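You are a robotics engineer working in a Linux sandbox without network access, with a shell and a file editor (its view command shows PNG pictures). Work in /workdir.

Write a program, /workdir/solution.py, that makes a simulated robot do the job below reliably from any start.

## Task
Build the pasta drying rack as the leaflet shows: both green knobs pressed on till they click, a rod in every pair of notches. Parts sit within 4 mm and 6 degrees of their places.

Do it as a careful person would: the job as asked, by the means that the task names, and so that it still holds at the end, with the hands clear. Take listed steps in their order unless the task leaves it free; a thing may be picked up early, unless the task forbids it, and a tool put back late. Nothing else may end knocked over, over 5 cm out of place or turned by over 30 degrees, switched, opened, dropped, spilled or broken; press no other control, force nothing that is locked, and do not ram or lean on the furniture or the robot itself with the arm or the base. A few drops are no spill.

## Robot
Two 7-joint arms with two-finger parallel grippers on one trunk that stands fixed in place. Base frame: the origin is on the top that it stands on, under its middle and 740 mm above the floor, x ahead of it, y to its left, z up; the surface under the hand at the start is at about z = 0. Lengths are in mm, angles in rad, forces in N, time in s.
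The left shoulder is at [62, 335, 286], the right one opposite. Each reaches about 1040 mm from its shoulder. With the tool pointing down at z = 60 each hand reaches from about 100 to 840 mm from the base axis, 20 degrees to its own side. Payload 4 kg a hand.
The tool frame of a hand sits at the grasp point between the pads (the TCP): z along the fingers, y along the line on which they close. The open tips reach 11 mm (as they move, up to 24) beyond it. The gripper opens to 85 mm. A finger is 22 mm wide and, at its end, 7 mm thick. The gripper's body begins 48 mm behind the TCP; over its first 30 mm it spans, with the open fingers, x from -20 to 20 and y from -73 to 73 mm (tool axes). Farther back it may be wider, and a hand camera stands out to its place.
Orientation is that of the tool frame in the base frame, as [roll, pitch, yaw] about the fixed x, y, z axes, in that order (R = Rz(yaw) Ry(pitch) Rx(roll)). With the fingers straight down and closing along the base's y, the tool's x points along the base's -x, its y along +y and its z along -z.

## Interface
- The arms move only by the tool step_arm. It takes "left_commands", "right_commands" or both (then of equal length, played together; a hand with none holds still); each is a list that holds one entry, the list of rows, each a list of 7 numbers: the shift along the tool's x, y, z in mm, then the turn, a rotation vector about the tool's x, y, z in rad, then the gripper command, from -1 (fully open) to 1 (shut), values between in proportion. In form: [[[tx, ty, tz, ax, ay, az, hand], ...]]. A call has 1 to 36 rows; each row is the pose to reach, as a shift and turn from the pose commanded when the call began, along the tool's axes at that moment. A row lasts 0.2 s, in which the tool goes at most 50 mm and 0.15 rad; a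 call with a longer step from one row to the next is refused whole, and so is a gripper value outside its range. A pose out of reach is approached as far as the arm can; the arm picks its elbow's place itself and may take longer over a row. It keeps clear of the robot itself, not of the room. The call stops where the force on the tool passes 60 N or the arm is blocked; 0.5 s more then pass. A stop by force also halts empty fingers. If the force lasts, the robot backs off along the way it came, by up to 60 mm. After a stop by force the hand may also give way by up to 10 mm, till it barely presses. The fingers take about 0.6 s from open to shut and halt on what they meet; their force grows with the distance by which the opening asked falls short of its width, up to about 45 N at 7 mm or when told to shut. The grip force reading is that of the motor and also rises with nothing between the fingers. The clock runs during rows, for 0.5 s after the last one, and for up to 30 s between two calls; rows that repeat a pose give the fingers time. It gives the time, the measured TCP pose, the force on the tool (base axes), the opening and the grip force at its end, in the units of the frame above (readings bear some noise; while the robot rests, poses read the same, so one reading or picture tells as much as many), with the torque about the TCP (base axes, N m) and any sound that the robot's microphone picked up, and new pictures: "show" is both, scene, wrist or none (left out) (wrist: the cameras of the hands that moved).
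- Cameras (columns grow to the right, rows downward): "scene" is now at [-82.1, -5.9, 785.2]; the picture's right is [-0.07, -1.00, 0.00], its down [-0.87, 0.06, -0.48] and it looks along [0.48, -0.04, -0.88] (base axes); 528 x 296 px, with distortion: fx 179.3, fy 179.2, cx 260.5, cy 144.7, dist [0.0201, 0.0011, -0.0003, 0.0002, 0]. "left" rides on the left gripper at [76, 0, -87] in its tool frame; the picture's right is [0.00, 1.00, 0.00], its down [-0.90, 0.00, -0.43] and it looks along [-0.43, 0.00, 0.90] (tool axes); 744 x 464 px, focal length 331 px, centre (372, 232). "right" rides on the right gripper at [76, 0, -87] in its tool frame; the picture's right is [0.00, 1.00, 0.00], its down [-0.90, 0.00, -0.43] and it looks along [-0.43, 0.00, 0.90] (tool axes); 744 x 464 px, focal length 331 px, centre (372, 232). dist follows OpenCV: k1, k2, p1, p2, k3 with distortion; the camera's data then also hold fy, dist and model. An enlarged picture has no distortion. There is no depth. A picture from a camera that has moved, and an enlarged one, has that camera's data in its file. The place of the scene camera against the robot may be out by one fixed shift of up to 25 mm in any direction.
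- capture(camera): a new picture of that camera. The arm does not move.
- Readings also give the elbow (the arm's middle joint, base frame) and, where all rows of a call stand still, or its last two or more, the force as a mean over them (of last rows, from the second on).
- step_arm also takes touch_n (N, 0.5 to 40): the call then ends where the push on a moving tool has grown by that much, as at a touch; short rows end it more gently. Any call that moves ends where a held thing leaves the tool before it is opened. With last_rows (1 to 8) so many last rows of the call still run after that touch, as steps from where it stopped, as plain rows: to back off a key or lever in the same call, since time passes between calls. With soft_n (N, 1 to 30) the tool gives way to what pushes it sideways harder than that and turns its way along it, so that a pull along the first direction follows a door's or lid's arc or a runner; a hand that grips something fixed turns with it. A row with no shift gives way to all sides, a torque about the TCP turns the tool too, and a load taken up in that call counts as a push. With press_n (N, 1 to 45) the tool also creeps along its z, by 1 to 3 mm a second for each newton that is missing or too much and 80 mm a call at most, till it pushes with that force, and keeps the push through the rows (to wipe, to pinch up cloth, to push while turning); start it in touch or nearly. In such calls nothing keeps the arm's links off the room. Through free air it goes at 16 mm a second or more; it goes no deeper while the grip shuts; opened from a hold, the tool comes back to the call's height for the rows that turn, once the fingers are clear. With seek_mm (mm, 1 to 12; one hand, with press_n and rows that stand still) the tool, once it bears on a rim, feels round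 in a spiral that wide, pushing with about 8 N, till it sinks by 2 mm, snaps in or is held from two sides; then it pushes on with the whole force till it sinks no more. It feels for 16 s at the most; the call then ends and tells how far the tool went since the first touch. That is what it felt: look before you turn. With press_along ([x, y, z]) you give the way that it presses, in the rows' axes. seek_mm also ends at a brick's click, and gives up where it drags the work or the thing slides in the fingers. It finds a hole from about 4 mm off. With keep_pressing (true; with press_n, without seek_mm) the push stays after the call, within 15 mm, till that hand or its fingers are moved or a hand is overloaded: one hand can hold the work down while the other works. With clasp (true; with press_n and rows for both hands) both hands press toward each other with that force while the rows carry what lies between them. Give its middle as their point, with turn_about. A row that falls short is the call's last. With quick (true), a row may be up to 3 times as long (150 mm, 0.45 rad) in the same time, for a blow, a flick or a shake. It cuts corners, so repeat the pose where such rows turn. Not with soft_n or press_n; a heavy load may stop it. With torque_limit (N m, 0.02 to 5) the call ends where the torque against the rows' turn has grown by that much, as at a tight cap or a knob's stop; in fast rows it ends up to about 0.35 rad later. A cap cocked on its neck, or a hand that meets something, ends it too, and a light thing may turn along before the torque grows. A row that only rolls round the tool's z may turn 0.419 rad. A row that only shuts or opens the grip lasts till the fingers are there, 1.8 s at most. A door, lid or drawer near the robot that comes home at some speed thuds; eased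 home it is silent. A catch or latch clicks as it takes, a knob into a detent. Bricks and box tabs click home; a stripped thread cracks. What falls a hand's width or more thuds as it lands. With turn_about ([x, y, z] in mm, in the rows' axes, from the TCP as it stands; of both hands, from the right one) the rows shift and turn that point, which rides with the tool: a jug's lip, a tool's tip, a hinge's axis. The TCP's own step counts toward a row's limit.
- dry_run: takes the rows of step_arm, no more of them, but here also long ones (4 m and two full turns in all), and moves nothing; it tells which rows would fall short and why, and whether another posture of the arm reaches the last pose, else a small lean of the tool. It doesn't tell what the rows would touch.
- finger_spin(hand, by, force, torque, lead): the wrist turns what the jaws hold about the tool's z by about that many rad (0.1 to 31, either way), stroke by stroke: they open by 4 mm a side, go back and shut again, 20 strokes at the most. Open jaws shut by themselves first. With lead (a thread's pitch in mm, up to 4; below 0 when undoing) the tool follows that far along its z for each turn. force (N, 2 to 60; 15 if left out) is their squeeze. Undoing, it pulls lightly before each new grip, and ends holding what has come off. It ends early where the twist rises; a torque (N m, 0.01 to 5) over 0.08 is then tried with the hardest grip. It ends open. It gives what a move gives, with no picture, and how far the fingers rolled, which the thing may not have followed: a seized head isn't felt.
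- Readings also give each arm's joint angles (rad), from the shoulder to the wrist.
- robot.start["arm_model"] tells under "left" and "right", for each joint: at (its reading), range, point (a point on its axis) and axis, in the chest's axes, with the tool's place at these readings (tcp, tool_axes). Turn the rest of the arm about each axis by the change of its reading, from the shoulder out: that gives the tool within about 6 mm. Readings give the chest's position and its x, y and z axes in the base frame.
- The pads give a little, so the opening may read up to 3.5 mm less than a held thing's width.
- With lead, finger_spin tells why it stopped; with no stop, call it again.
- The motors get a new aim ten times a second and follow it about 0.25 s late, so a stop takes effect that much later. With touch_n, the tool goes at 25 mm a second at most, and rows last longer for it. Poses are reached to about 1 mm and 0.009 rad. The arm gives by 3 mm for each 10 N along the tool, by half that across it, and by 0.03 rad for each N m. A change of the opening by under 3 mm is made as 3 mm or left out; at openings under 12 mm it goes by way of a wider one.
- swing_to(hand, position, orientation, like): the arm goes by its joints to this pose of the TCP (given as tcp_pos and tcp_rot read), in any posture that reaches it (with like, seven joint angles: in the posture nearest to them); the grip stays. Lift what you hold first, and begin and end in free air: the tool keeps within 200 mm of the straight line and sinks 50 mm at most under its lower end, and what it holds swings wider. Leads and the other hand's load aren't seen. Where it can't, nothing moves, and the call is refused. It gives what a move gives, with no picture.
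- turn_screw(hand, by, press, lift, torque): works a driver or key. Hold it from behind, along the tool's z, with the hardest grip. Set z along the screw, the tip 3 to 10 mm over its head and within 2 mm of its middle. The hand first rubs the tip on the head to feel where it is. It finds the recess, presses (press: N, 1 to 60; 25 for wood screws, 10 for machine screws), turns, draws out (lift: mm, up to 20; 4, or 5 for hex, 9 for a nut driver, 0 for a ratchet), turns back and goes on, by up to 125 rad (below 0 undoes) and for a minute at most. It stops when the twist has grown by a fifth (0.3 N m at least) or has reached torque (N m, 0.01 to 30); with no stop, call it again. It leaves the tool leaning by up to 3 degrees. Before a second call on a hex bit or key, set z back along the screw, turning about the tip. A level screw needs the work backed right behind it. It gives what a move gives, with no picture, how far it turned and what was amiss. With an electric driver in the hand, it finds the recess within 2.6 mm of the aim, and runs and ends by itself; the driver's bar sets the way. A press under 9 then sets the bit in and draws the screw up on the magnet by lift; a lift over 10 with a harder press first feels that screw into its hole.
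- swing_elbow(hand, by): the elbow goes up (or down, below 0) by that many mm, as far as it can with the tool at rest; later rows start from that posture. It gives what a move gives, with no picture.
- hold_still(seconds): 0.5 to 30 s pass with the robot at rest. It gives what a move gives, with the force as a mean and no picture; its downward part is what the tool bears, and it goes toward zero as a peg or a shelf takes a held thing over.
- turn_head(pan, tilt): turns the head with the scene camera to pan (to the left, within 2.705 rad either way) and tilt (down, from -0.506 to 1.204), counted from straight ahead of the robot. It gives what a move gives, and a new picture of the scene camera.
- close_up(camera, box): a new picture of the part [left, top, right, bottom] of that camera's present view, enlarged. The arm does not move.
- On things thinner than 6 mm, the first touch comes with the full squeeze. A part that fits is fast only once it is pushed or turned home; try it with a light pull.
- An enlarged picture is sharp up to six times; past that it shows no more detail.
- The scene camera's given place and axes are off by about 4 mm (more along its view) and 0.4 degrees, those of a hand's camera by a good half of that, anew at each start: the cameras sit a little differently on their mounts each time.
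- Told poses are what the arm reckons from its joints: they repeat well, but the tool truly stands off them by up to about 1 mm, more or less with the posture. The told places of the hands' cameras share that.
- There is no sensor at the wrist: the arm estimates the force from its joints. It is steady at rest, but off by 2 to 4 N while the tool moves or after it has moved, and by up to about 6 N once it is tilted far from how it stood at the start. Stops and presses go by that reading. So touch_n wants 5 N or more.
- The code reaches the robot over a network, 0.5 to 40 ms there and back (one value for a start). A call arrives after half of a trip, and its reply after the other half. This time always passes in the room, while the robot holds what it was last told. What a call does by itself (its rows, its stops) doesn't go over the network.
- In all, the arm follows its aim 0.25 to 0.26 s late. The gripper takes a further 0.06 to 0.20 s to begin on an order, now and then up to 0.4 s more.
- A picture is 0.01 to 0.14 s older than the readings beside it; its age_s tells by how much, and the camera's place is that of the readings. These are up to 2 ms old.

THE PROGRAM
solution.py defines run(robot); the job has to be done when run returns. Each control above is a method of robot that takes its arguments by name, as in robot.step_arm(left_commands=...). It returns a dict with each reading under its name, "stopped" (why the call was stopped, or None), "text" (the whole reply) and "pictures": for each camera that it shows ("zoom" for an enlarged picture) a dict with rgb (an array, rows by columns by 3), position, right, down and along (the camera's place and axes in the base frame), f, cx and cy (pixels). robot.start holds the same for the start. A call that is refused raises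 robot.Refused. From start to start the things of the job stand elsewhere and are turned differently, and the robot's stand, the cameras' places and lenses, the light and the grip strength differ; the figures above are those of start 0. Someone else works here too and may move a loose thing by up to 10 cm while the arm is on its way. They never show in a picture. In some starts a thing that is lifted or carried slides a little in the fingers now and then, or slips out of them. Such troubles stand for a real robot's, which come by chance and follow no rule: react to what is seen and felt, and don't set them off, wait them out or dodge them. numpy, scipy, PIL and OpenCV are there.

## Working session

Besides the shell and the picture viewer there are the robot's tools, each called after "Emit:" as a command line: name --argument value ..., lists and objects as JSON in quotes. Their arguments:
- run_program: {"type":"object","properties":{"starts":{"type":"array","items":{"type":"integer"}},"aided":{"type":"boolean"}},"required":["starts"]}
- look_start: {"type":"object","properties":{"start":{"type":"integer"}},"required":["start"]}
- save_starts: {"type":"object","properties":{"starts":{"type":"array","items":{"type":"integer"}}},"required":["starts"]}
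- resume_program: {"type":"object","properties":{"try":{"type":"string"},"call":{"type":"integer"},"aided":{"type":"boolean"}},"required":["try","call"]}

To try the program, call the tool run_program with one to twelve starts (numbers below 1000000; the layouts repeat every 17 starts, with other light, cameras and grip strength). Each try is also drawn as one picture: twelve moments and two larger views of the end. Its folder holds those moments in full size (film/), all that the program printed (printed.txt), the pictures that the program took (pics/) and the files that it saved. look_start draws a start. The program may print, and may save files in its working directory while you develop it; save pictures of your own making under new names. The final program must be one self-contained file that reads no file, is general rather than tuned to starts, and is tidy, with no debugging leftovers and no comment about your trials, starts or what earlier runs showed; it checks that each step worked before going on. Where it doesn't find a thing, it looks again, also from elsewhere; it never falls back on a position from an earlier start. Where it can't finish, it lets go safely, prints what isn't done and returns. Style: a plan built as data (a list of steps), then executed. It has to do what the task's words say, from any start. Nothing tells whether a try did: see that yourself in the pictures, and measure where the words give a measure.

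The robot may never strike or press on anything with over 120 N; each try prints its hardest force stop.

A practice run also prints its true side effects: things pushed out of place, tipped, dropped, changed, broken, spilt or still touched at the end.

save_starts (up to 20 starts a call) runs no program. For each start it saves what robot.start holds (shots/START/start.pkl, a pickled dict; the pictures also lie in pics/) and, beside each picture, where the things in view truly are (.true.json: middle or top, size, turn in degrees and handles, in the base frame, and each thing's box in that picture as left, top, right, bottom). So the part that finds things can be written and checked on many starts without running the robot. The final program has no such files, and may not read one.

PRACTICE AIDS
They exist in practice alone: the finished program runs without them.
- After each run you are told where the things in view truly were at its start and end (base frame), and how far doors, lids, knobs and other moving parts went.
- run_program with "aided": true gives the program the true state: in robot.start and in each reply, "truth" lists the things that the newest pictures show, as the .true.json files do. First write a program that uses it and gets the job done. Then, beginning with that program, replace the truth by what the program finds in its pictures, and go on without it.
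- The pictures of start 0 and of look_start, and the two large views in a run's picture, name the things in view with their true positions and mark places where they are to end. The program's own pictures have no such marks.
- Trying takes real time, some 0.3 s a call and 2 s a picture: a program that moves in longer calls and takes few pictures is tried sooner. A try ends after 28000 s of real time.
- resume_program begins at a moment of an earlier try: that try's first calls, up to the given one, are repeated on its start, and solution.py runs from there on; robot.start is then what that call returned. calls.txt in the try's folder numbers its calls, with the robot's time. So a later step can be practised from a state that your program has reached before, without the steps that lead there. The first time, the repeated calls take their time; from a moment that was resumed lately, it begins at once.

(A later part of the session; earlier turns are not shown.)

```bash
        """One go at a step. It may only leave a part lying better for the next go."""
        hand = next((hand for hand in self.hands if hand.held), None)
        if hand and (hand.held.kind != step.kind or not hand.grasp.final or self.setbacks % 2 == 0):
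            self.set_down(hand, HANDLING[hand.held.kind].rests)
            return
        if not hand:
            choice = self.take(step)
            hand = choice.hand
            if choice.spot is not None:
                self.set_down(hand, [choice.spot])
                return
        part = hand.held
        self.insert(hand, step)
        if step.clicks and not self.press_home(hand):
            hand.move(shift(z=30) @ hand.aim, speed=8)
            raise Trouble(f"{step.name} didn't click")
        self.let_go(hand)
        self.confirm(hand, step, part)

    def recover(self):
        """After a setback: backs both hands off and finds everything anew."""
        self.setbacks += 1
        for hand in self.hands:
            hand.wait()
            hand.aim = hand.pose
            try:
                self.check_hold(hand)
            except Trouble:
                pass
            if hand.pose[2, 3] < 360:
                hand.go(shift(z=60) @ hand.aim if hand.held else hand.aim @ shift(z=-60), touch_n=15)
        self.survey()
EOF
cat > src/z_run.py <<'EOF'


def run(robot):
    builder, tuned, goes = Builder(robot), False, dict.fromkeys((step.name for step in PLAN), 0)
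    trouble = None
    for _ in range(60):
        todo = [step for step in PLAN if step.name not in builder.built]
        if not todo or goes[todo[0].name] > 8:
            break
        try:
            if trouble:
                trouble = None
                builder.recover()
            elif not builder.built:
                builder.survey()
            elif not tuned:
                builder.tune_cameras()
                tuned = True
            else:
                if goes[todo[0].name] == 0:
                    builder.setbacks = 0
                goes[todo[0].name] += 1
                DEBUG('step', todo[0], builder)
                builder.carry_out(todo[0])
        except Trouble as error:
            trouble = error
            DEBUG('trouble', error, builder)
    for hand in builder.hands:
        builder.park(hand)
    todo = [step.name for step in PLAN if step.name not in builder.built]
    print("Not done: " + ", ".join(todo) if todo else "The rack is built.")
EOF
cat > dev/debug.py <<'EOF'
import pickle,time,traceback
np.set_printoptions(precision=2,suppress=True,linewidth=220)
_S={'t':0,'n':0,'log':open('log.txt','w'),'trouble':[],'b':None}
def _log(*a): print(f"[{_S['t']:6.1f}]",*a,file=_S['log'],flush=True)
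def _show(T): return f'{np.round(T[:3,3],1)} rpy{np.round(np.degrees(Rotation.from_matrix(T[:3,:3]).as_euler("xyz")),1)}'
def _fit(f): return 'NONE' if f.pose is None else f'{_show(f.pose)} sup {f.support:.2f} fill {f.fill:.2f} ev {f.evidence:.0f} len {f.length:.0f}'
def _overlay(view,thing,others):
    im=np.clip(view.image[:,:,::-1],0,255).astype('u1').copy()
    for tr in trace(view,thing.shape,thing.pose,others):
        for p,o in zip(tr.pixels,tr.outline): cv2.circle(im,(int(p[0]*16),int(p[1]*16)),16,(0,255,0) if o else (255,255,0),-1,shift=4)
    return im
def _slim(v):
    d=dict(v.__dict__); d['image']=None; d['gripper']=None; d['source']=(v.source.table,v.source.correction); d['load']=[(t.kind,t.pose) for t in v.load]; return d
def DEBUG(tag,*a):
    if tag=='reply':
        h,r=a; _S['t']=r['time']
        extra=[l[:260] for l in r['text'].split('\n') if l and not l.startswith(('left_','right_','time','chest','head','left joints','right joints','stops so far'))]
        if extra: _log('   reply',h.name,_show(h.pose),'w',h.width,'F',h.force,extra)
    elif tag=='fit':
        name,f=a[:2]; s=''
        if len(a)>2:
            th,views,others=a[2:5]; _S['n']+=1; n=_S['n']
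            s=f'#{n} moved {_show(inverse(th.pose)@f.pose)} spread {f.spread[:3] if f.spread is not None else None}'
            if len(a)>5: s+=' grip '+_show(inverse(a[5])@f.pose)
            ims=[_overlay(v,Thing(th.kind,f.pose),others) for v in views[:6]]
            if len(ims)>1:
                ims=[cv2.resize(i,(744,464)) for i in ims]; ims+=[ims[0]*0]*(len(ims)%2); ims=[np.vstack([np.hstack(ims[i:i+2]) for i in range(0,len(ims),2)])]
            cv2.imwrite(f'o{n:03d}.jpg',ims[0],[1,85])
            pickle.dump((name,th.kind,th.pose,f.pose,[_slim(v) for v in views],[(o.kind,o.pose) for o in others]),open(f'o{n:03d}.pkl','wb'))
        _log('  fit',name,_fit(f),s)
    elif tag=='sight': _log('  sight',a[0].kind,_fit(a[1]))
    elif tag=='things': _log('things',[(t.kind,t.middle.round().astype(int).tolist()) for t in a[0].things],'missing',a[0].missing(),'built',list(a[0].built))
    elif tag=='cameras':
        b=a[0].built['base']; _log('cameras',[np.r_[h.camera.correction[:3,3],turn_of(h.camera.correction)*1000].round(1).tolist() for h in a[0].hands],_show(b.pose),[round(judge(b.shape,b.pose,[v],a[0].around(b)).support,2) for v in a[1][len(a[0].views):]])
    elif tag=='route':
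        if len(a[1])>2: _log('   route',a[0].name,a[0].arm.forward(a[1])[0][:,:3,3].round().tolist())
    elif tag=='choice':
        c=a[0]; _log(f'  choice {c.hand.name} cost {c.cost:.1f} thing {c.thing.middle.round()} grasp {c.grasp.point} lean {c.grasp.lean} tool {_show(c.path[-2])} setdown {c.spot is not None} q {c.joints}')
    elif tag=='insert':
        step,h,seat,short=a; _log(f'  insert {step.name} short {short:.1f} rel {_show(inverse(seat)@h.pose@h.grip)} F {h.force}')
    elif tag=='setdown': _log('  setdown',_show(a[1]))
    elif tag=='step':
        _log('STEP',a[0].name,f'cpu {time.process_time():.0f}'); b=a[1]
        pickle.dump(dict(t=_S['t'],things=[(t.kind,t.pose) for t in b.things],built={k:b.things.index(v) for k,v in b.built.items()},cams=[(h.camera.table,h.camera.correction) for h in b.hands],readings={k:v for k,v in b.hands[0].readings.items() if k!='pictures'}),open(f'state_{int(_S["t"]):04d}.pkl','wb'))
    elif tag=='trouble':
        _log('TROUBLE',repr(a[0]),[f'{f.name}:{f.lineno}' for f in traceback.extract_tb(a[0].__traceback__)][1:]); print(f"t={_S['t']:.0f} trouble: {a[0]}")
    else: _log(tag,*a)
EOF
cat > dev/build.py <<'EOF'
import glob,sys,re
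parts=[open(f).read().strip('\n') for f in sorted(glob.glob('/workdir/src/[a-z]_*.py'))]
s='\n\n\n'.join(parts)+'\n'
if 'final' in sys.argv: s=''.join(l for l in s.splitlines(True) if not l.lstrip().startswith('DEBUG('))
else: s+='\n\n'+open('/workdir/dev/debug.py').read()+''.join(open(a).read() for a in sys.argv[1:])
compile(s,'solution.py','exec'); open('/workdir/solution.py','w').write(s); print(len(s.splitlines()),'lines')
EOF
python3 dev/build.py; python3 -m pyflakes solution.py 2>&1 | head
```

```text
1910 lines
python3.13: No module named pyflakes
```

```bash
cd /workdir && wc -l src/*.py dev/*.py && cat src/a_geometry.py src/b_shapes.py
```

```text
    81 src/a_geometry.py
   225 src/b_shapes.py
    88 src/c_kinematics.py
   323 src/d_vision.py
   168 src/e_search.py
   138 src/f_hand.py
   206 src/g_motion.py
   120 src/h_plan.py
   134 src/i_workshop.py
   329 src/j_builder.py
    31 src/z_run.py
    39 dev/base.py
     6 dev/build.py
    34 dev/colours.py
    47 dev/debug.py
    40 dev/exp1.py
    45 dev/exp2.py
    64 dev/exp3.py
    87 dev/exp4.py
    13 dev/exp5.py
    39 dev/exp6.py
    37 dev/exp7.py
    21 dev/exp8.py
    29 dev/exp_common.py
    24 dev/lib.py
   113 dev/meas.py
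    11 dev/mont.py
     9 dev/t1.py
     8 dev/t2.py
    18 dev/t3.py
    23 dev/t4.py
     5 dev/t5.py
    18 dev/t6.py
     8 dev/t7.py
     6 dev/t8.py
    12 dev/t9.py
  2599 total
import itertools
from dataclasses import dataclass, field

import cv2
import numpy as np
from scipy.sparse.csgraph import dijkstra
from scipy.spatial import ConvexHull
from scipy.spatial.distance import cdist
from scipy.spatial.transform import Rotation

# ----------------------------------------------------------------------------
# Poses (4 x 4 matrices; mm and rad)
# ----------------------------------------------------------------------------

HANDS = ("left", "right")
X, Y, Z = np.eye(3)


def pose(position=(0, 0, 0), turn=(0, 0, 0)):
    """A pose from a position and a rotation vector or rotation matrix."""
    out = np.eye(4)
    turn = np.asarray(turn, float)
    out[:3, :3] = turn if turn.ndim == 2 else cv2.Rodrigues(turn)[0]
    out[:3, 3] = position
    return out


def shift(x=0.0, y=0.0, z=0.0):
    return pose((x, y, z))


def spin(axis, angle):
    return pose(turn=axis * angle)


def inverse(a):
    return pose(-a[:3, :3].T @ a[:3, 3], a[:3, :3].T)


def apply(a, points):
    return np.asarray(points, float) @ a[:3, :3].T + a[:3, 3]


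def turn_of(a):
    return Rotation.from_matrix(a[:3, :3]).as_rotvec()


def yaw_of(a):
    return float(np.arctan2(a[1, 0], a[0, 0]))


def gap(a, b):
    """The distance and the angle between two poses."""
    d = inverse(a) @ b
    return float(np.linalg.norm(d[:3, 3])), float(np.linalg.norm(turn_of(d)))


def blend(a, b, share):
    d = inverse(a) @ b
    return a @ pose(d[:3, 3] * share, turn_of(d) * share)


def unit(v):
    v = np.asarray(v, float)
    return v / np.maximum(np.linalg.norm(v, axis=-1, keepdims=True), 1e-9)


def wrap(angle):
    return (angle + np.pi) % (2 * np.pi) - np.pi


TOOL_DOWN = pose(turn=np.diag([-1.0, 1.0, -1.0]))


def tool_down(position, heading, lean=0.0):
    """The tool pointing down, its camera toward the heading, the fingers leaning toward the camera's side."""
    return shift(*position) @ spin(Z, heading + np.pi) @ TOOL_DOWN @ spin(Y, lean)


class Trouble(Exception):
    """Something did not go as planned."""
# ----------------------------------------------------------------------------
# The kit: sizes of the parts and their shapes
# ----------------------------------------------------------------------------

SLAB_TOP, SOCKET_TOP, POST_SPAN = 22.0, 52.0, 105.0
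SHOULDER, TENON_TOP, PIN_TOP = 200.0, 225.5, 249.3
ARM_HEIGHT, NOTCH_FLOOR, BAR_HEIGHT, KNOB_HEIGHT = 26.0, 16.0, 12.0, 26.0
NOTCHES = (-110.0, -75.0, -40.0, 40.0, 75.0, 110.0)
ROD_RADIUS, BOARD_TOP = 6.0, 8.0


def corners_of(low, high):
    return np.array(list(itertools.product(*zip(low, high))), float)


def box_distance(points, low, high):
    x, y, z = (np.abs(points - (low + high) / 2) - (high - low) / 2).T
    outside = np.sqrt(np.maximum(x, 0) ** 2 + np.maximum(y, 0) ** 2 + np.maximum(z, 0) ** 2)
    return outside + np.minimum(np.maximum(np.maximum(x, y), z), 0)


class Shape:
    """A thing in its own frame: convex pieces, and the sharp edges by which it is recognised."""

    def __init__(self, colour=None):
        self.colour = colour
        self.hulls = []
        self.planes = []
        self.boxes = np.zeros((0, 2, 3))
        self.edges = np.zeros((0, 2, 3))
        self.rounds = []
        self.parts = [self]

    def joined(self, other):
        """A shape of two materials."""
        both = Shape()
        both.parts, both.boxes = [self, other], np.r_[self.boxes, other.boxes]
        both.hulls, both.planes = self.hulls + other.hulls, self.planes + other.planes
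        return both

    def piece(self, vertices):
        vertices = np.asarray(vertices, float)
        self.hulls.append(vertices)
        self.planes.append(np.unique(np.round(ConvexHull(vertices).equations, 4), axis=0))
        self.boxes = np.r_[self.boxes, [[vertices.min(axis=0), vertices.max(axis=0)]]]
        return self

    def loop(self, points):
        points = np.asarray(points, float)
        self.edges = np.r_[self.edges, np.stack([points, np.roll(points, -1, axis=0)], axis=1)]
        return self

    def line(self, start, end):
        self.edges = np.r_[self.edges, [[start, end]]]
        return self

    def block(self, low, high, edges=True):
        corners = corners_of(low, high)
        for i, j in itertools.combinations(range(8), 2):
            if edges and i ^ j in (1, 2, 4):
                self.line(corners[i], corners[j])
        return self.piece(corners)

    def square(self, x, z, side, y=0.0):
        return self.loop([(x + a * side / 2, y + b * side / 2, z) for a, b in ((1, 1), (-1, 1), (-1, -1), (1, -1))])

    def circle(self, x, z, radius):
        return self.loop(self._rings([(radius, z)], 16) + [x, 0, 0])

    def lathe(self, profile, frame=np.eye(4)):
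        """A convex piece turned about the frame's z, from (radius, height) pairs."""
        self.rounds.append(apply(frame, self._rings(profile, 48)))
        return self.piece(apply(frame, self._rings(profile, 20)))

    def slab(self, low, high, radius):
        """A block with rounded edges, of whose outline only the upper edges count: its sides lie in shadow."""
        bulge = radius * unit([v for v in itertools.product((-1, -0.41, 0, 0.41, 1), repeat=3) if np.abs(v).max() == 1])
        surface = (corners_of(np.add(low, radius), np.subtract(high, radius))[:, None] + bulge).reshape(-1, 3)
        self.rounds.append(surface[surface[:, 2] > high[2] - 1.01 * radius])
        self.piece(corners_of(low, high))
        self.planes[-1] = np.array([[*n, 0.15 - (surface @ n).max()] for n in unit(
            [v for v in itertools.product((-1, 0, 1), repeat=3) if any(v)])])
        return self

    @staticmethod
    def _rings(profile, count):
        angles = np.arange(count) * 2 * np.pi / count
        return np.array([(r * np.cos(a), r * np.sin(a), z) for r, z in profile for a in angles])

    @property
    def bounds(self):
        return self.boxes[:, 0].min(axis=0), self.boxes[:, 1].max(axis=0)

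    def blocks(self, starts, end, grow=0.0):
        """Whether the segments from the starts to the end pass through the shape, grown by that much."""
        hit = np.zeros(len(starts), bool)
        for planes in self.planes:
            near = starts @ planes[:, :3].T + planes[:, 3] - grow
            far = planes[:, :3] @ end + planes[:, 3] - grow
            with np.errstate(divide="ignore", invalid="ignore"):
                share = near / (near - far)
            enter = np.where(near > 0, np.where(far < 0, share, 2.0), 0.0).max(axis=1)
            leave = np.where((near <= 0) & (far > 0), share, 1.0).min(axis=1)
            hit |= enter < leave
        return hit

    def distance(self, points):
        """The signed distance from the points to the boxes round the pieces."""
        distance = box_distance(points, *self.bounds)
        near = np.flatnonzero(distance < 90)
        if len(self.boxes) > 1 and len(near):
            distance[near] = np.min([box_distance(points[near], *box) for box in self.boxes], axis=0)
        return distance


def base_shape():
    sockets = Shape("brass")
    for x in (-POST_SPAN, POST_SPAN):
        for side in (-1, 1):
            sockets.block((x + side * 12.7, -16, SLAB_TOP), (x + side * 16, 16, SOCKET_TOP), edges=False)
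            sockets.block((x - 16, side * 12.7, SLAB_TOP), (x + 16, side * 16, SOCKET_TOP), edges=False)
            for other in (-1, 1):
                sockets.line((x + side * 16, other * 16, SLAB_TOP), (x + side * 16, other * 16, SOCKET_TOP))
        for z, side in ((SOCKET_TOP, 32.1), (SOCKET_TOP, 25.6), (SLAB_TOP, 32.1)):
            sockets.square(x, z, side)
    return Shape("marble").slab((-135, -65, 0), (135, 65, SLAB_TOP), 2.5).joined(sockets)


def post_shape():
    wood = Shape("walnut").block((-12, -12, 1.5), (12, 12, SHOULDER)).block((-6, -6, SHOULDER), (6, 6, TENON_TOP - 1.5))
    for half, z, narrow_z in ((12, 1.5, 0), (6, TENON_TOP - 1.5, TENON_TOP)):
        wood.piece(np.r_[corners_of((-half, -half, z), (half, half, z)),
                         corners_of((1.5 - half, 1.5 - half, narrow_z), (half - 1.5, half - 1.5, narrow_z))])
        wood.square(0, narrow_z, 2 * half - 3)
    pin = Shape("brass").lathe([(4, TENON_TOP), (4, PIN_TOP - 0.8), (3.2, PIN_TOP)])
    return wood.joined(pin.circle(0, PIN_TOP - 0.8, 4).circle(0, PIN_TOP, 3.2))


def arm_shape():
    shape = Shape("walnut").block((-128, -11, 0), (128, 11, NOTCH_FLOOR), edges=False)
    profile = [(-128, 0), (-128, ARM_HEIGHT)]
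    for x in NOTCHES:
        flank = [(7.9, ARM_HEIGHT), (6.4, ARM_HEIGHT - 2.2), (6.4, NOTCH_FLOOR)]
        profile += [(x - dx, z) for dx, z in flank] + [(x + dx, z) for dx, z in flank[::-1]]
    profile += [(128, ARM_HEIGHT), (128, 0)]
    for y in (-11, 11):
        shape.loop([(x, y, z) for x, z in profile])
    for x, z in profile:
        if z != ARM_HEIGHT - 2.2:
            shape.line((x, -11, z), (x, 11, z))
    for tooth in [profile[:5]] + [profile[k:k + 6] for k in range(5, 35, 6)] + [profile[-5:]]:
        shape.piece([(x, y, z) for x, z in tooth for y in (-11, 11)])
    return shape.square(0, ARM_HEIGHT, 13.2).square(0, 0, 13.2)


def bar_shape():
    shape = Shape("walnut").block((-120, -11, 0), (120, 11, BAR_HEIGHT))
    for x, z in itertools.product((-POST_SPAN, POST_SPAN), (0, BAR_HEIGHT)):
        shape.circle(x, z, 4.75)
    return shape


def knob_shape():
    crown = [(8.5 + 4 * np.cos(a), KNOB_HEIGHT - 4 + 4 * np.sin(a)) for a in np.linspace(0, np.pi / 2, 5)]
    return Shape("green").lathe([(9, 0), (9, 14)]).lathe([(9, 14), (12.5, 17.5)] + crown).circle(0, 0, 4.3)


def rod_shape():
    return Shape("beech").lathe([(5, -135), (ROD_RADIUS, -134), (ROD_RADIUS, 134), (5, 135)], spin(Y, np.pi / 2))


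def fingertip(width):
    """How far the finger tips reach beyond the TCP at this opening."""
    return 24.0 + 57.15 * (np.sqrt(1 - (width / 114.3 - 0.103) ** 2) - 0.9947)


def gripper_shape(width):
    """The fingers and the palm in the tool frame, as far as they can hide things from the camera."""
    shape, half, tip = Shape(), width / 2, fingertip(width)
    for side in (-1, 1):
        outlines = [
            (11, [(half, tip), (half + 7, tip), (half + 7, tip - 38), (half, tip - 38)]),
            (8, [(half + 7, tip - 6), (half + 14, tip - 6), (half + 14, tip - 46), (half + 7, tip - 46)]),
            (15, [(half + 8, tip - 40), (half + 32, tip - 43), (73, -72), (45, -85)]),
            (20, [(half, tip - 39), (half + 14, tip - 44), (22, -85), (6, -85)]),
        ]
        for depth, outline in outlines:
            shape.piece([(x, side * y, z) for y, z in outline for x in (-depth, depth)])
    return shape.block((-20, -24, -90), (20, 24, -48), edges=False)


SHAPES = {"base": base_shape(), "post": post_shape(), "arm": arm_shape(), "bar": bar_shape(),
          "knob": knob_shape(), "rod": rod_shape(),
          "leaflet": Shape("marble").block((-210, 0, -2), (210, 305, 0)),
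          "holder": Shape().block((-19, -19, 0), (19, 19, 18)),
          "unseen": Shape().block((170, -1000, 0), (1000, 1000, 275)),
          "wall": Shape().block((690, -1500, 0), (1500, 1500, 1500))}


@dataclass(eq=False)
class Thing:
    """A thing and where it is believed to be."""
    kind: str
    pose: np.ndarray

    @property
    def shape(self):
        return SHAPES[self.kind]

    @property
    def middle(self):
        return apply(self.pose, np.mean(self.shape.bounds, axis=0))

    @property
    def axis(self):
        """The direction of its greatest length."""
        return self.pose[:3, np.ptp(self.shape.bounds, axis=0).argmax()]

    @property
    def is_long(self):
        return np.ptp(self.shape.bounds, axis=0).max() > 100

    @property
    def bottom(self):
        return apply(self.pose, np.concatenate(self.shape.hulls))[:, 2].min()
```

```bash
cd /workdir && cat src/c_kinematics.py src/d_vision.py
```

```text
# ----------------------------------------------------------------------------
# Arm kinematics
# ----------------------------------------------------------------------------

UPPER_ARM, FOREARM, WRIST_TO_TCP = 420.8, 314.4, 309.5


class Kinematics:
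    """Forward and inverse kinematics of one arm, for many postures at once."""

    def __init__(self, model, chest):
        self.at = np.array(model["at"], float)
        self.low, self.high = np.array(model["range"], float).T
        self.points = apply(chest, model["point"])
        self.axes = unit(np.array(model["axis"]) @ chest[:3, :3].T)
        tool_axes = Rotation.from_matrix(np.array(model["tool_axes"]).T).as_matrix()
        self.tool = chest @ pose(model["tcp"], tool_axes)
        self.cross = np.array([np.cross(np.eye(3), axis) for axis in self.axes])
        _, points, axes = self.forward(np.zeros((1, 7)))
        self.shoulder = np.r_[points[0, 0, :2], points[0, 1, 2]]
        self.sign = np.sign(axes[0].sum(axis=1))

    def forward(self, joints):
        """The tool poses and each joint's point and axis."""
        count = len(joints)
        turn, move = np.tile(np.eye(3), (count, 1, 1)), np.zeros((count, 3))
        points, axes = np.empty((count, 7, 3)), np.empty((count, 7, 3))
        for j, cross in enumerate(self.cross):
            points[:, j] = turn @ self.points[j] + move
            axes[:, j] = turn @ self.axes[j]
            angle = (joints[:, j] - self.at[j])[:, None, None]
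            turn = turn @ (np.eye(3) + np.sin(angle) * cross + (1 - np.cos(angle)) * (cross @ cross))
            move = points[:, j] - turn @ self.points[j]
        tools = np.tile(np.eye(4), (count, 1, 1))
        tools[:, :3, :3] = turn @ self.tool[:3, :3]
        tools[:, :3, 3] = turn @ self.tool[:3, 3] + move
        return tools, points, axes

    def polish(self, targets, joints, rounds=6):
        """The nearest postures that reach the targets, and whether they do."""
        joints = np.array(joints, float)
        for index in range(rounds + 1):
            tools, points, axes = self.forward(joints)
            twist = Rotation.from_matrix(targets[:, :3, :3] @ tools[:, :3, :3].transpose(0, 2, 1))
            error = np.c_[(targets[:, :3, 3] - tools[:, :3, 3]) / 300, twist.as_rotvec()]
            if index == rounds:
                return joints, np.linalg.norm(error, axis=1) < 0.003
            jac = np.concatenate([np.cross(axes, tools[:, None, :3, 3] - points) / 300, axes], axis=2)
            step = jac @ np.linalg.solve(jac.transpose(0, 2, 1) @ jac + 3e-4 * np.eye(6), error[..., None])
            joints += np.clip(step[..., 0], -0.35, 0.35)

    def guess(self, targets, swivel):
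        """Elbow-up postures of the idealised arm, the elbow swung by swivel about the shoulder-wrist line."""
        reach = targets[:, :3, 3] - WRIST_TO_TCP * targets[:, :3, 2] - self.shoulder
        length = np.linalg.norm(reach, axis=1, keepdims=True)
        along = reach / length
        up = unit(Z - along * along[:, 2:])
        swivel = np.reshape(swivel, (-1, 1))
        out = np.cos(swivel) * up + np.sin(swivel) * np.cross(along, up)
        cosine = np.clip((UPPER_ARM**2 + length**2 - FOREARM**2) / (2 * UPPER_ARM * length), -1, 0.9999)
        upper = cosine * along + np.sqrt(1 - cosine**2) * out
        fore = unit(reach - UPPER_ARM * upper)
        hinge = unit(np.cross(upper, fore))
        first = Rotation.from_matrix(np.stack([np.cross(hinge, upper), hinge, upper], axis=2))
        second = np.stack([np.cross(hinge, fore), hinge, fore], axis=1)
        last = second @ targets[:, :3, :3] @ np.diag([-1.0, -1.0, 1.0])
        bend = np.arccos(np.clip((upper * fore).sum(axis=1), -1, 1))
        return np.c_[self._ball(first.as_matrix(), True), bend, self._ball(last, False)] * self.sign

    @staticmethod
    def _ball(turn, untwisted_link):
        """z-y-z angles of a shoulder or wrist, on the branch that keeps the arm's links untwisted."""
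        angles = np.c_[np.arctan2(turn[:, 1, 2], turn[:, 0, 2]), np.arccos(np.clip(turn[:, 2, 2], -1, 1)),
                       np.arctan2(turn[:, 2, 1], -turn[:, 2, 0])]
        flip = np.abs(angles[:, 2 if untwisted_link else 0]) > 2.2
        angles[flip] = angles[flip] * [1, -1, 1] + [np.pi, 0, np.pi]
        return wrap(angles)

    def slack(self, joints):
        """How far each posture is from its nearest joint limit or from the stretched arm."""
        room = np.minimum(joints - self.low, self.high - joints)
        room[:, 3] = np.minimum(room[:, 3] * 1.5, joints[:, 3] - 0.35)
        return room.min(axis=1)

    def solve(self, targets, swivel):
        """Postures for the targets, and their slack (negative where there is none)."""
        joints, reached = self.polish(targets, self.guess(targets, swivel), rounds=4)
        return joints, np.where(reached, self.slack(joints), -1.0)
# ----------------------------------------------------------------------------
# Pictures, colours and the fitting of shapes to pictures
# ----------------------------------------------------------------------------

CAMERA_MOUNT = pose((76, 0, -87), np.array([[0, -0.902, -0.4317], [1, 0, 0], [0, -0.4317, 0.902]]))
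SPACING = 4.0


def ramp(values, low, high):
    return np.clip((values - low) / (high - low), 0, 1)


def tints(rgb):
    """Redness, yellowness and brightness, on a log scale."""
    log = np.log(np.asarray(rgb, np.float32) + 4)
    return np.stack([log[..., 0] - log[..., 1], log[..., 1] - log[..., 2], log.mean(axis=-1)], axis=-1)


def table_tint(rgb):
    """The tint of the bare table top, which is the commonest bright, yellowish colour in view."""
    values = tints(cv2.GaussianBlur(rgb[:300], (0, 0), 1.5)[::3, ::3]).reshape(-1, 3)
    values = values[values[:, 2] > np.percentile(values[:, 2], 40)]
    centre = np.array([0.16, 0.27, np.median(values[:, 2])])
    for radius in (0.16, 0.12, 0.09, 0.07):
        near = np.linalg.norm(values[:, :2] - centre[:2], axis=1) < radius
        if near.sum() > 50:
            centre = np.median(values[near], axis=0)
    return centre


def likeness(colour, tint):
    """How much tints, taken relative to the table's, look like a material (0 to 1)."""
    red, yellow, light = np.moveaxis(tint, -1, 0)
    if colour == "walnut":
        return ramp(red - 0.6 * np.maximum(yellow, 0), 0.0, 0.09) * ramp(-light, 0.15, 0.4) * ramp(-yellow, -0.35, -0.2)
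    if colour == "green":
        return ramp(-red, 0.24, 0.4) * ramp(yellow, -0.2, -0.05)
    if colour == "brass":
        return ramp(yellow - np.maximum(red, 0), 0.22, 0.42) * ramp(red, -0.25, -0.12)
    if colour == "marble":
        return ramp(-yellow, 0.05, 0.12) * ramp(light, -0.3, -0.05)
    if colour == "mat":
        return ramp(-yellow - red, 0.22, 0.32) * ramp(-light, 0.05, 0.25) * ramp(light, -1.5, -1.1) * ramp(red, -0.4, -0.3)
    if colour == "beech":
        return ramp(yellow + red, 0.05, 0.17) * ramp(yellow - 0.7 * red, -0.02, 0.05) * ramp(-yellow, -0.6, -0.45)
    return ramp(-np.hypot(red, yellow), -0.14, -0.08) * ramp(light, -0.6, -0.4)


@dataclass(eq=False)
class Camera:
    """A hand camera: the table's tint in its pictures, and how it sits off its told pose."""
    table: np.ndarray
    correction: np.ndarray = field(default_factory=lambda: np.eye(4))


class View:
    """A picture of a hand camera, with the camera's and the tool's pose in the base frame."""

    def __init__(self, picture, width, source):
        axes = np.array([picture["right"], picture["down"], picture["along"]], float).T
        self.told = pose(picture["position"], Rotation.from_matrix(axes).as_matrix())
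        self.tool = self.told @ inverse(CAMERA_MOUNT)
        self.source = source
        self.focal = float(picture["f"])
        self.coarseness = np.sqrt(self.focal / 331)
        self.centre = np.array([picture["cx"], picture["cy"]], float) - 0.5
        self.image = cv2.GaussianBlur(np.asarray(picture["rgb"], np.float32), (0, 0), 0.7)
        self.size = np.array(self.image.shape[1::-1])
        self.gripper = gripper_shape(width)
        self.load = []
        self.table = np.r_[source.table[:2], table_brightness(picture["rgb"], source.table)]

    @property
    def camera(self):
        return self.told @ self.source.correction

    def project(self, points):
        return project(self, apply(inverse(self.camera), points))

    def depth(self, points):
        return apply(inverse(self.camera), points)[..., 2]

    def inside(self, pixels, margin=3):
        return ((pixels >= margin) & (pixels <= self.size - 1 - margin)).all(axis=-1)

    def sample(self, pixels):
        grid = np.asarray(pixels, np.float32)
        return cv2.remap(self.image, grid[..., 0], grid[..., 1], cv2.INTER_LINEAR, borderMode=cv2.BORDER_REPLICATE)

    def like(self, colour, rgb=None):
        return likeness(colour, tints(self.image if rgb is None else rgb) - self.table)

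    def sees(self, points, others=()):
        """Whether the points are in the picture and hidden neither by the fingers nor by other things."""
        seen = self.inside(self.project(points)) & (self.depth(points) > 20)
        for shape, place, grow in [(self.gripper, self.tool, 1.2)] + [(o.shape, o.pose, 0.3) for o in [*self.load, *others]]:
            if seen.any():
                back = inverse(place)
                seen[seen] = ~shape.blocks(apply(back, points[seen]), apply(back, self.camera[:3, 3]), grow)
        return seen

    def unhidden(self, things=()):
        """A mask of the picture that leaves out the fingers and the things."""
        mask = np.ones(self.image.shape[:2], np.uint8)
        for shape, place in [(self.gripper, self.tool)] + [(thing.shape, thing.pose) for thing in [*self.load, *things]]:
            for corners in (apply(place, hull) for hull in shape.hulls):
                if self.depth(corners).min() > 5:
                    cv2.fillConvexPoly(mask, cv2.convexHull(np.int32(self.project(corners))), 0)
        return cv2.erode(mask, np.ones((5, 5), np.uint8))


def project(view, local):
    return view.centre + view.focal * local[..., :2] / np.maximum(local[..., 2:], 1.0)


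@dataclass
class Trace:
    """Points on the visible edges of one material in one view, and the picture's edges near each."""
    view: View
    colour: str
    points: np.ndarray
    pixels: np.ndarray
    normals: np.ndarray
    outline: np.ndarray
    scale: np.ndarray
    offsets: np.ndarray = None
    strengths: np.ndarray = None


def trace(view, shape, place, others=()):
    """Where the shape's edges should appear, a Trace for each material. On an outline the normals point outward."""
    to_camera = inverse(view.camera) @ place
    back = inverse(to_camera)
    tracks = []
    for part in shape.parts:
        edges = [part.edges]
        for vertices in part.rounds:
            hull = cv2.convexHull(np.float32(project(view, apply(to_camera, vertices))), returnPoints=False)[:, 0]
            edges.append(np.stack([vertices[hull], vertices[np.roll(hull, -1)]], axis=1))
        edges = np.concatenate(edges)
        counts = np.maximum(np.linalg.norm(edges[:, 1] - edges[:, 0], axis=1) / 0.4, 1).astype(int)
        which = np.repeat(np.arange(len(edges)), counts)
        step = ((edges[:, 1] - edges[:, 0]) / counts[:, None])[which]
        points = edges[which, 0] + step * (np.arange(len(which)) - (np.cumsum(counts) - counts)[which] + 0.5)[:, None]
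        local = apply(to_camera, points)
        pixels = project(view, local)
        along = project(view, apply(to_camera, points + step)) - pixels
        run = np.cumsum(np.minimum(np.linalg.norm(along, axis=1), 50)) // (SPACING * view.coarseness)
        keep = np.flatnonzero((np.diff(run, prepend=0) > 0) & view.inside(pixels) & (local[:, 2] > 20))
        keep = keep[~shape.blocks(points[keep], back[:3, 3], -0.15)]
        keep = keep[view.sees(apply(place, points[keep]), others)]
        if len(keep) < 3:
            continue
        pixels, scale = pixels[keep], view.focal / local[keep, 2]
        normals = unit(along[keep] @ [[0, 1], [-1, 0]])
        covered = []
        for side in (-1, 1):
            probe = pixels + side * normals * np.maximum(1.0, 0.4 * scale)[:, None]
            rays = np.c_[(probe - view.centre) / view.focal, np.ones(len(probe))] * 3000
            covered.append(part.blocks(apply(back, rays), back[:3, 3]))
        normals[covered[1] & ~covered[0]] *= -1
        outline = covered[0] != covered[1]
        shown = outline | (which[keep] < len(part.edges))
        if shown.any():
            tracks.append(Trace(view, part.colour, *(a[shown] for a in (points[keep], pixels, normals, outline, scale))))
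    return tracks


def match(track, reach):
    """Notes the strongest edges of the picture within reach (mm) across each traced point."""
    view = track.view
    span = np.clip(reach * track.scale, 2.5, 50.0)[:, None]
    offsets = np.arange(-np.ceil(span.max()) - 2, np.ceil(span.max()) + 2.1, 0.5)
    grid = track.pixels[:, None] + offsets[None, :, None] * track.normals[:, None]
    sideways = (track.normals @ [[0, 1], [-1, 0]])[:, None] * view.coarseness
    profile = sum(view.sample(grid + k * sideways) for k in (-1.2, 0, 1.2)) / 3
    slope = np.linalg.norm(profile[:, 5:-3] - profile[:, 3:-5], axis=2)
    contrast = slope / (np.linalg.norm(profile[:, 4:-4], axis=2) + 40)
    like = view.like(track.colour, profile)
    border = np.maximum(like[:, :-8] - like[:, 8:], -0.3)
    offsets = offsets[4:-4]
    before, after = np.roll(slope, 1, axis=1), np.roll(slope, -1, axis=1)
    peak = (slope >= before) & (slope > after) & (np.abs(offsets) < span) & view.inside(grid[:, 4:-4], 1)
    strength = peak * ramp(contrast, 0.012, 0.06) * (1 + np.minimum(contrast, 0.3)) * np.where(
        track.outline[:, None], 0.3 + 0.7 * border, 0.35)
    fine = np.clip(0.5 * (before - after) / np.minimum(before - 2 * slope + after, -1e-6), -1, 1)
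    best = np.argsort(-strength, axis=1)[:, :5]
    track.offsets = np.take_along_axis(offsets + 0.5 * fine, best, axis=1)
    track.strengths = np.take_along_axis(strength, best, axis=1)
    return track


def settle(tracks, frames_of, values, sigma, reach, starts=1):
    """The values (prior: zero, within sigma) that best lay the tracks on the pictures' edges, and their spread.

    frames_of(values) gives each track's camera-from-shape pose. The search is begun at so many
    starts, spread over the reach, so that it isn't caught by a neighbouring parallel edge.
    """
    def across(guess):
        return np.concatenate([((project(t.view, apply(frame, t.points)) - t.pixels) * t.normals).sum(axis=1)
                               for t, frame in zip(tracks, frames_of(guess))])

    jac = np.stack([(across(values + step) - across(values - step)) / 0.002 for step in np.diag(sigma * 0.001)], axis=1)
    offsets, strengths, scale = (np.concatenate([getattr(t, name) for t in tracks]).astype(np.float32)
                                 for name in ("offsets", "strengths", "scale"))
    offsets -= across(values)[:, None]
    noise = np.concatenate([np.full(len(t.points), 0.45 * t.view.coarseness) for t in tracks])
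    share = np.concatenate([np.full(len(t.points), (1 + len(t.points) / 30) ** -0.5) for t in tracks])
    outer = (jac[:, :, None] * jac[:, None]).reshape(len(jac), -1)
    eye, here = np.eye(len(values)), values / sigma
    modes = np.linalg.eigh(jac.T @ jac)[1]
    extent = np.minimum(1.0, 0.6 * reach / np.percentile(np.abs(jac @ modes) / scale[:, None] + 1e-9, 98, axis=0))
    changes = (np.random.default_rng(0).normal(size=(starts, len(values))) * extent) @ modes.T
    changes[0] = 0
    for factor in (0.45, 0.3, 0.2, 0.13, 0.08, 0.05, 0.05):
        width = np.maximum(factor * reach * scale, 1.3 * noise).astype(np.float32)
        miss = offsets - (changes @ jac.T).astype(np.float32)[..., None]
        pull = strengths / (1 + (miss / width[:, None]) ** 2) ** 2
        nearest = pull.argmax(axis=2)
        pull = pull.max(axis=2) * share
        weight = pull / noise**2
        normal = (weight @ outer).reshape(-1, *eye.shape) + eye
        wanted = offsets[np.arange(len(offsets)), nearest]
        changes = np.linalg.solve(normal, ((weight * wanted) @ jac - here)[..., None])[..., 0]
    best = np.argmax(pull.sum(axis=1) - 0.5 * ((here + changes) ** 2).sum(axis=1))
    return values + changes[best] * sigma, sigma * np.sqrt(np.diag(np.linalg.inv(normal[best])))


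def search_rounds(reach):
    """The reach (mm) and the number of starts of each round of a fit."""
    rounds = []
    while reach > 1.6:
        rounds.append((reach, 60))
        reach /= 2.2
    return rounds + [(1.5, 12), (0.8, 1)]


@dataclass
class Fit:
    """A fitted pose. support: the share of the outline found; evidence: edge found less edge missing (mm)."""
    pose: np.ndarray
    spread: np.ndarray = None
    support: float = 0.0
    evidence: float = 0.0
    fill: float = 0.0
    length: float = 0.0

    @property
    def good(self):
        return self.support > 0.65 and self.fill > 0.35 and self.length > 20


def fit(shape, start, views, sigma, reach, others=(), frame=None):
    """Fits the shape's pose to the views. sigma: how far it may shift and turn in the frame (default: at its middle)."""
    if frame is None:
        frame = start @ shift(*np.mean(shape.bounds, axis=0))
    sigma, inner = np.asarray(sigma, float), inverse(frame) @ start
    values, spread = np.zeros(6), sigma

    def placed(guess):
        return frame @ pose(guess[:3], guess[3:]) @ inner

    for width, starts in search_rounds(reach):
        tracks = [match(t, width) for view in views for t in trace(view, shape, placed(values), others)]
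        if not tracks:
            return Fit(start, sigma)
        backs = [inverse(t.view.camera) for t in tracks]
        values, spread = settle(tracks, lambda guess: np.array(backs) @ placed(guess), values, sigma, width, starts)
    return judge(shape, placed(values), views, others, spread)


def judge(shape, place, views, others=(), spread=None):
    """How well the views bear out that the shape is at this place."""
    columns = []
    for track in [match(t, 0.8) for view in views for t in trace(view, shape, place, others)]:
        near = np.abs(track.offsets) < np.maximum(1.1, 0.6 * track.scale)[:, None]
        inward = track.pixels - track.normals * np.maximum(2.0, 1.2 * track.scale)[:, None]
        columns.append(np.c_[(near & (track.strengths > 0.08)).any(axis=1), track.outline,
                             SPACING * track.view.coarseness / track.scale,
                             track.view.like(track.colour, track.view.sample(inward[None]))[0]])
    if not columns or not np.concatenate(columns)[:, 1].any():
        return Fit(place, spread)
    hits, outline, lengths, fills = np.concatenate(columns).T
    outline = outline > 0
    return Fit(place, spread, float(hits[outline].mean()), float((lengths * (1.8 * hits - 0.8)).sum()),
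               float(fills[outline].mean()), float(lengths[outline].sum()))


def table_brightness(rgb, table):
    """The table's brightness in this picture, whose exposure is its own."""
    values = tints(cv2.GaussianBlur(rgb, (0, 0), 1.5)[::4, ::4]).reshape(-1, 3)
    bare = (np.linalg.norm(values[:, :2] - table[:2], axis=1) < 0.07) & (values[:, 2] > table[2] - 0.6)
    return float(np.median(values[bare, 2])) if bare.mean() > 0.03 else table[2]


def exposure_step(view, zoomed, box):
    """How much brighter an enlarged picture is than the part of the view that it shows."""
    left, top, right, bottom = np.round(box).astype(int)
    return float(tints(zoomed.image[::4, ::4])[..., 2].mean() - tints(view.image[top:bottom, left:right])[..., 2].mean())


def calibrate(cameras, views, base, others):
    """Corrects the cameras' poses, and the base's, so that all views agree on the base."""
    sigma = np.r_[5, 5, 0.3, 0.001, 0.001, 0.03, np.tile([2, 2, 2.5, 0.004, 0.004, 0.004], len(cameras))]
    level = shift(*base.pose[:2, 3]) @ spin(Z, yaw_of(base.pose))
    values = np.r_[np.zeros(6), np.ravel([[*c.correction[:3, 3], *turn_of(c.correction)] for c in cameras])]

    def poses(guess):
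        change, *corrections = (pose(six[:3], six[3:]) for six in guess.reshape(-1, 6))
        return level @ change, dict(zip(cameras, corrections))

    def frames_of(guess):
        place, corrections = poses(guess)
        return [inverse(t.view.told @ corrections[t.view.source]) @ place for t in tracks]

    places = [fit(base.shape, level, [view], [5, 5, 3, 0.003, 0.003, 0.02], 9, others).pose for view in views]
    for reach, width in ((1.2, 12), (1.2, 4), (1.5, 1.5), (0.8, 0.8)):
        tracks = [match(t, reach) for view, place in zip(views, places) for t in trace(view, base.shape, place, others)]
        values = settle(tracks, frames_of, values, sigma, width)[0]
        base.pose, corrections = poses(values)
        places = places if width > 4 else [base.pose] * len(views)
        for camera in cameras:
            camera.correction = corrections[camera]
```

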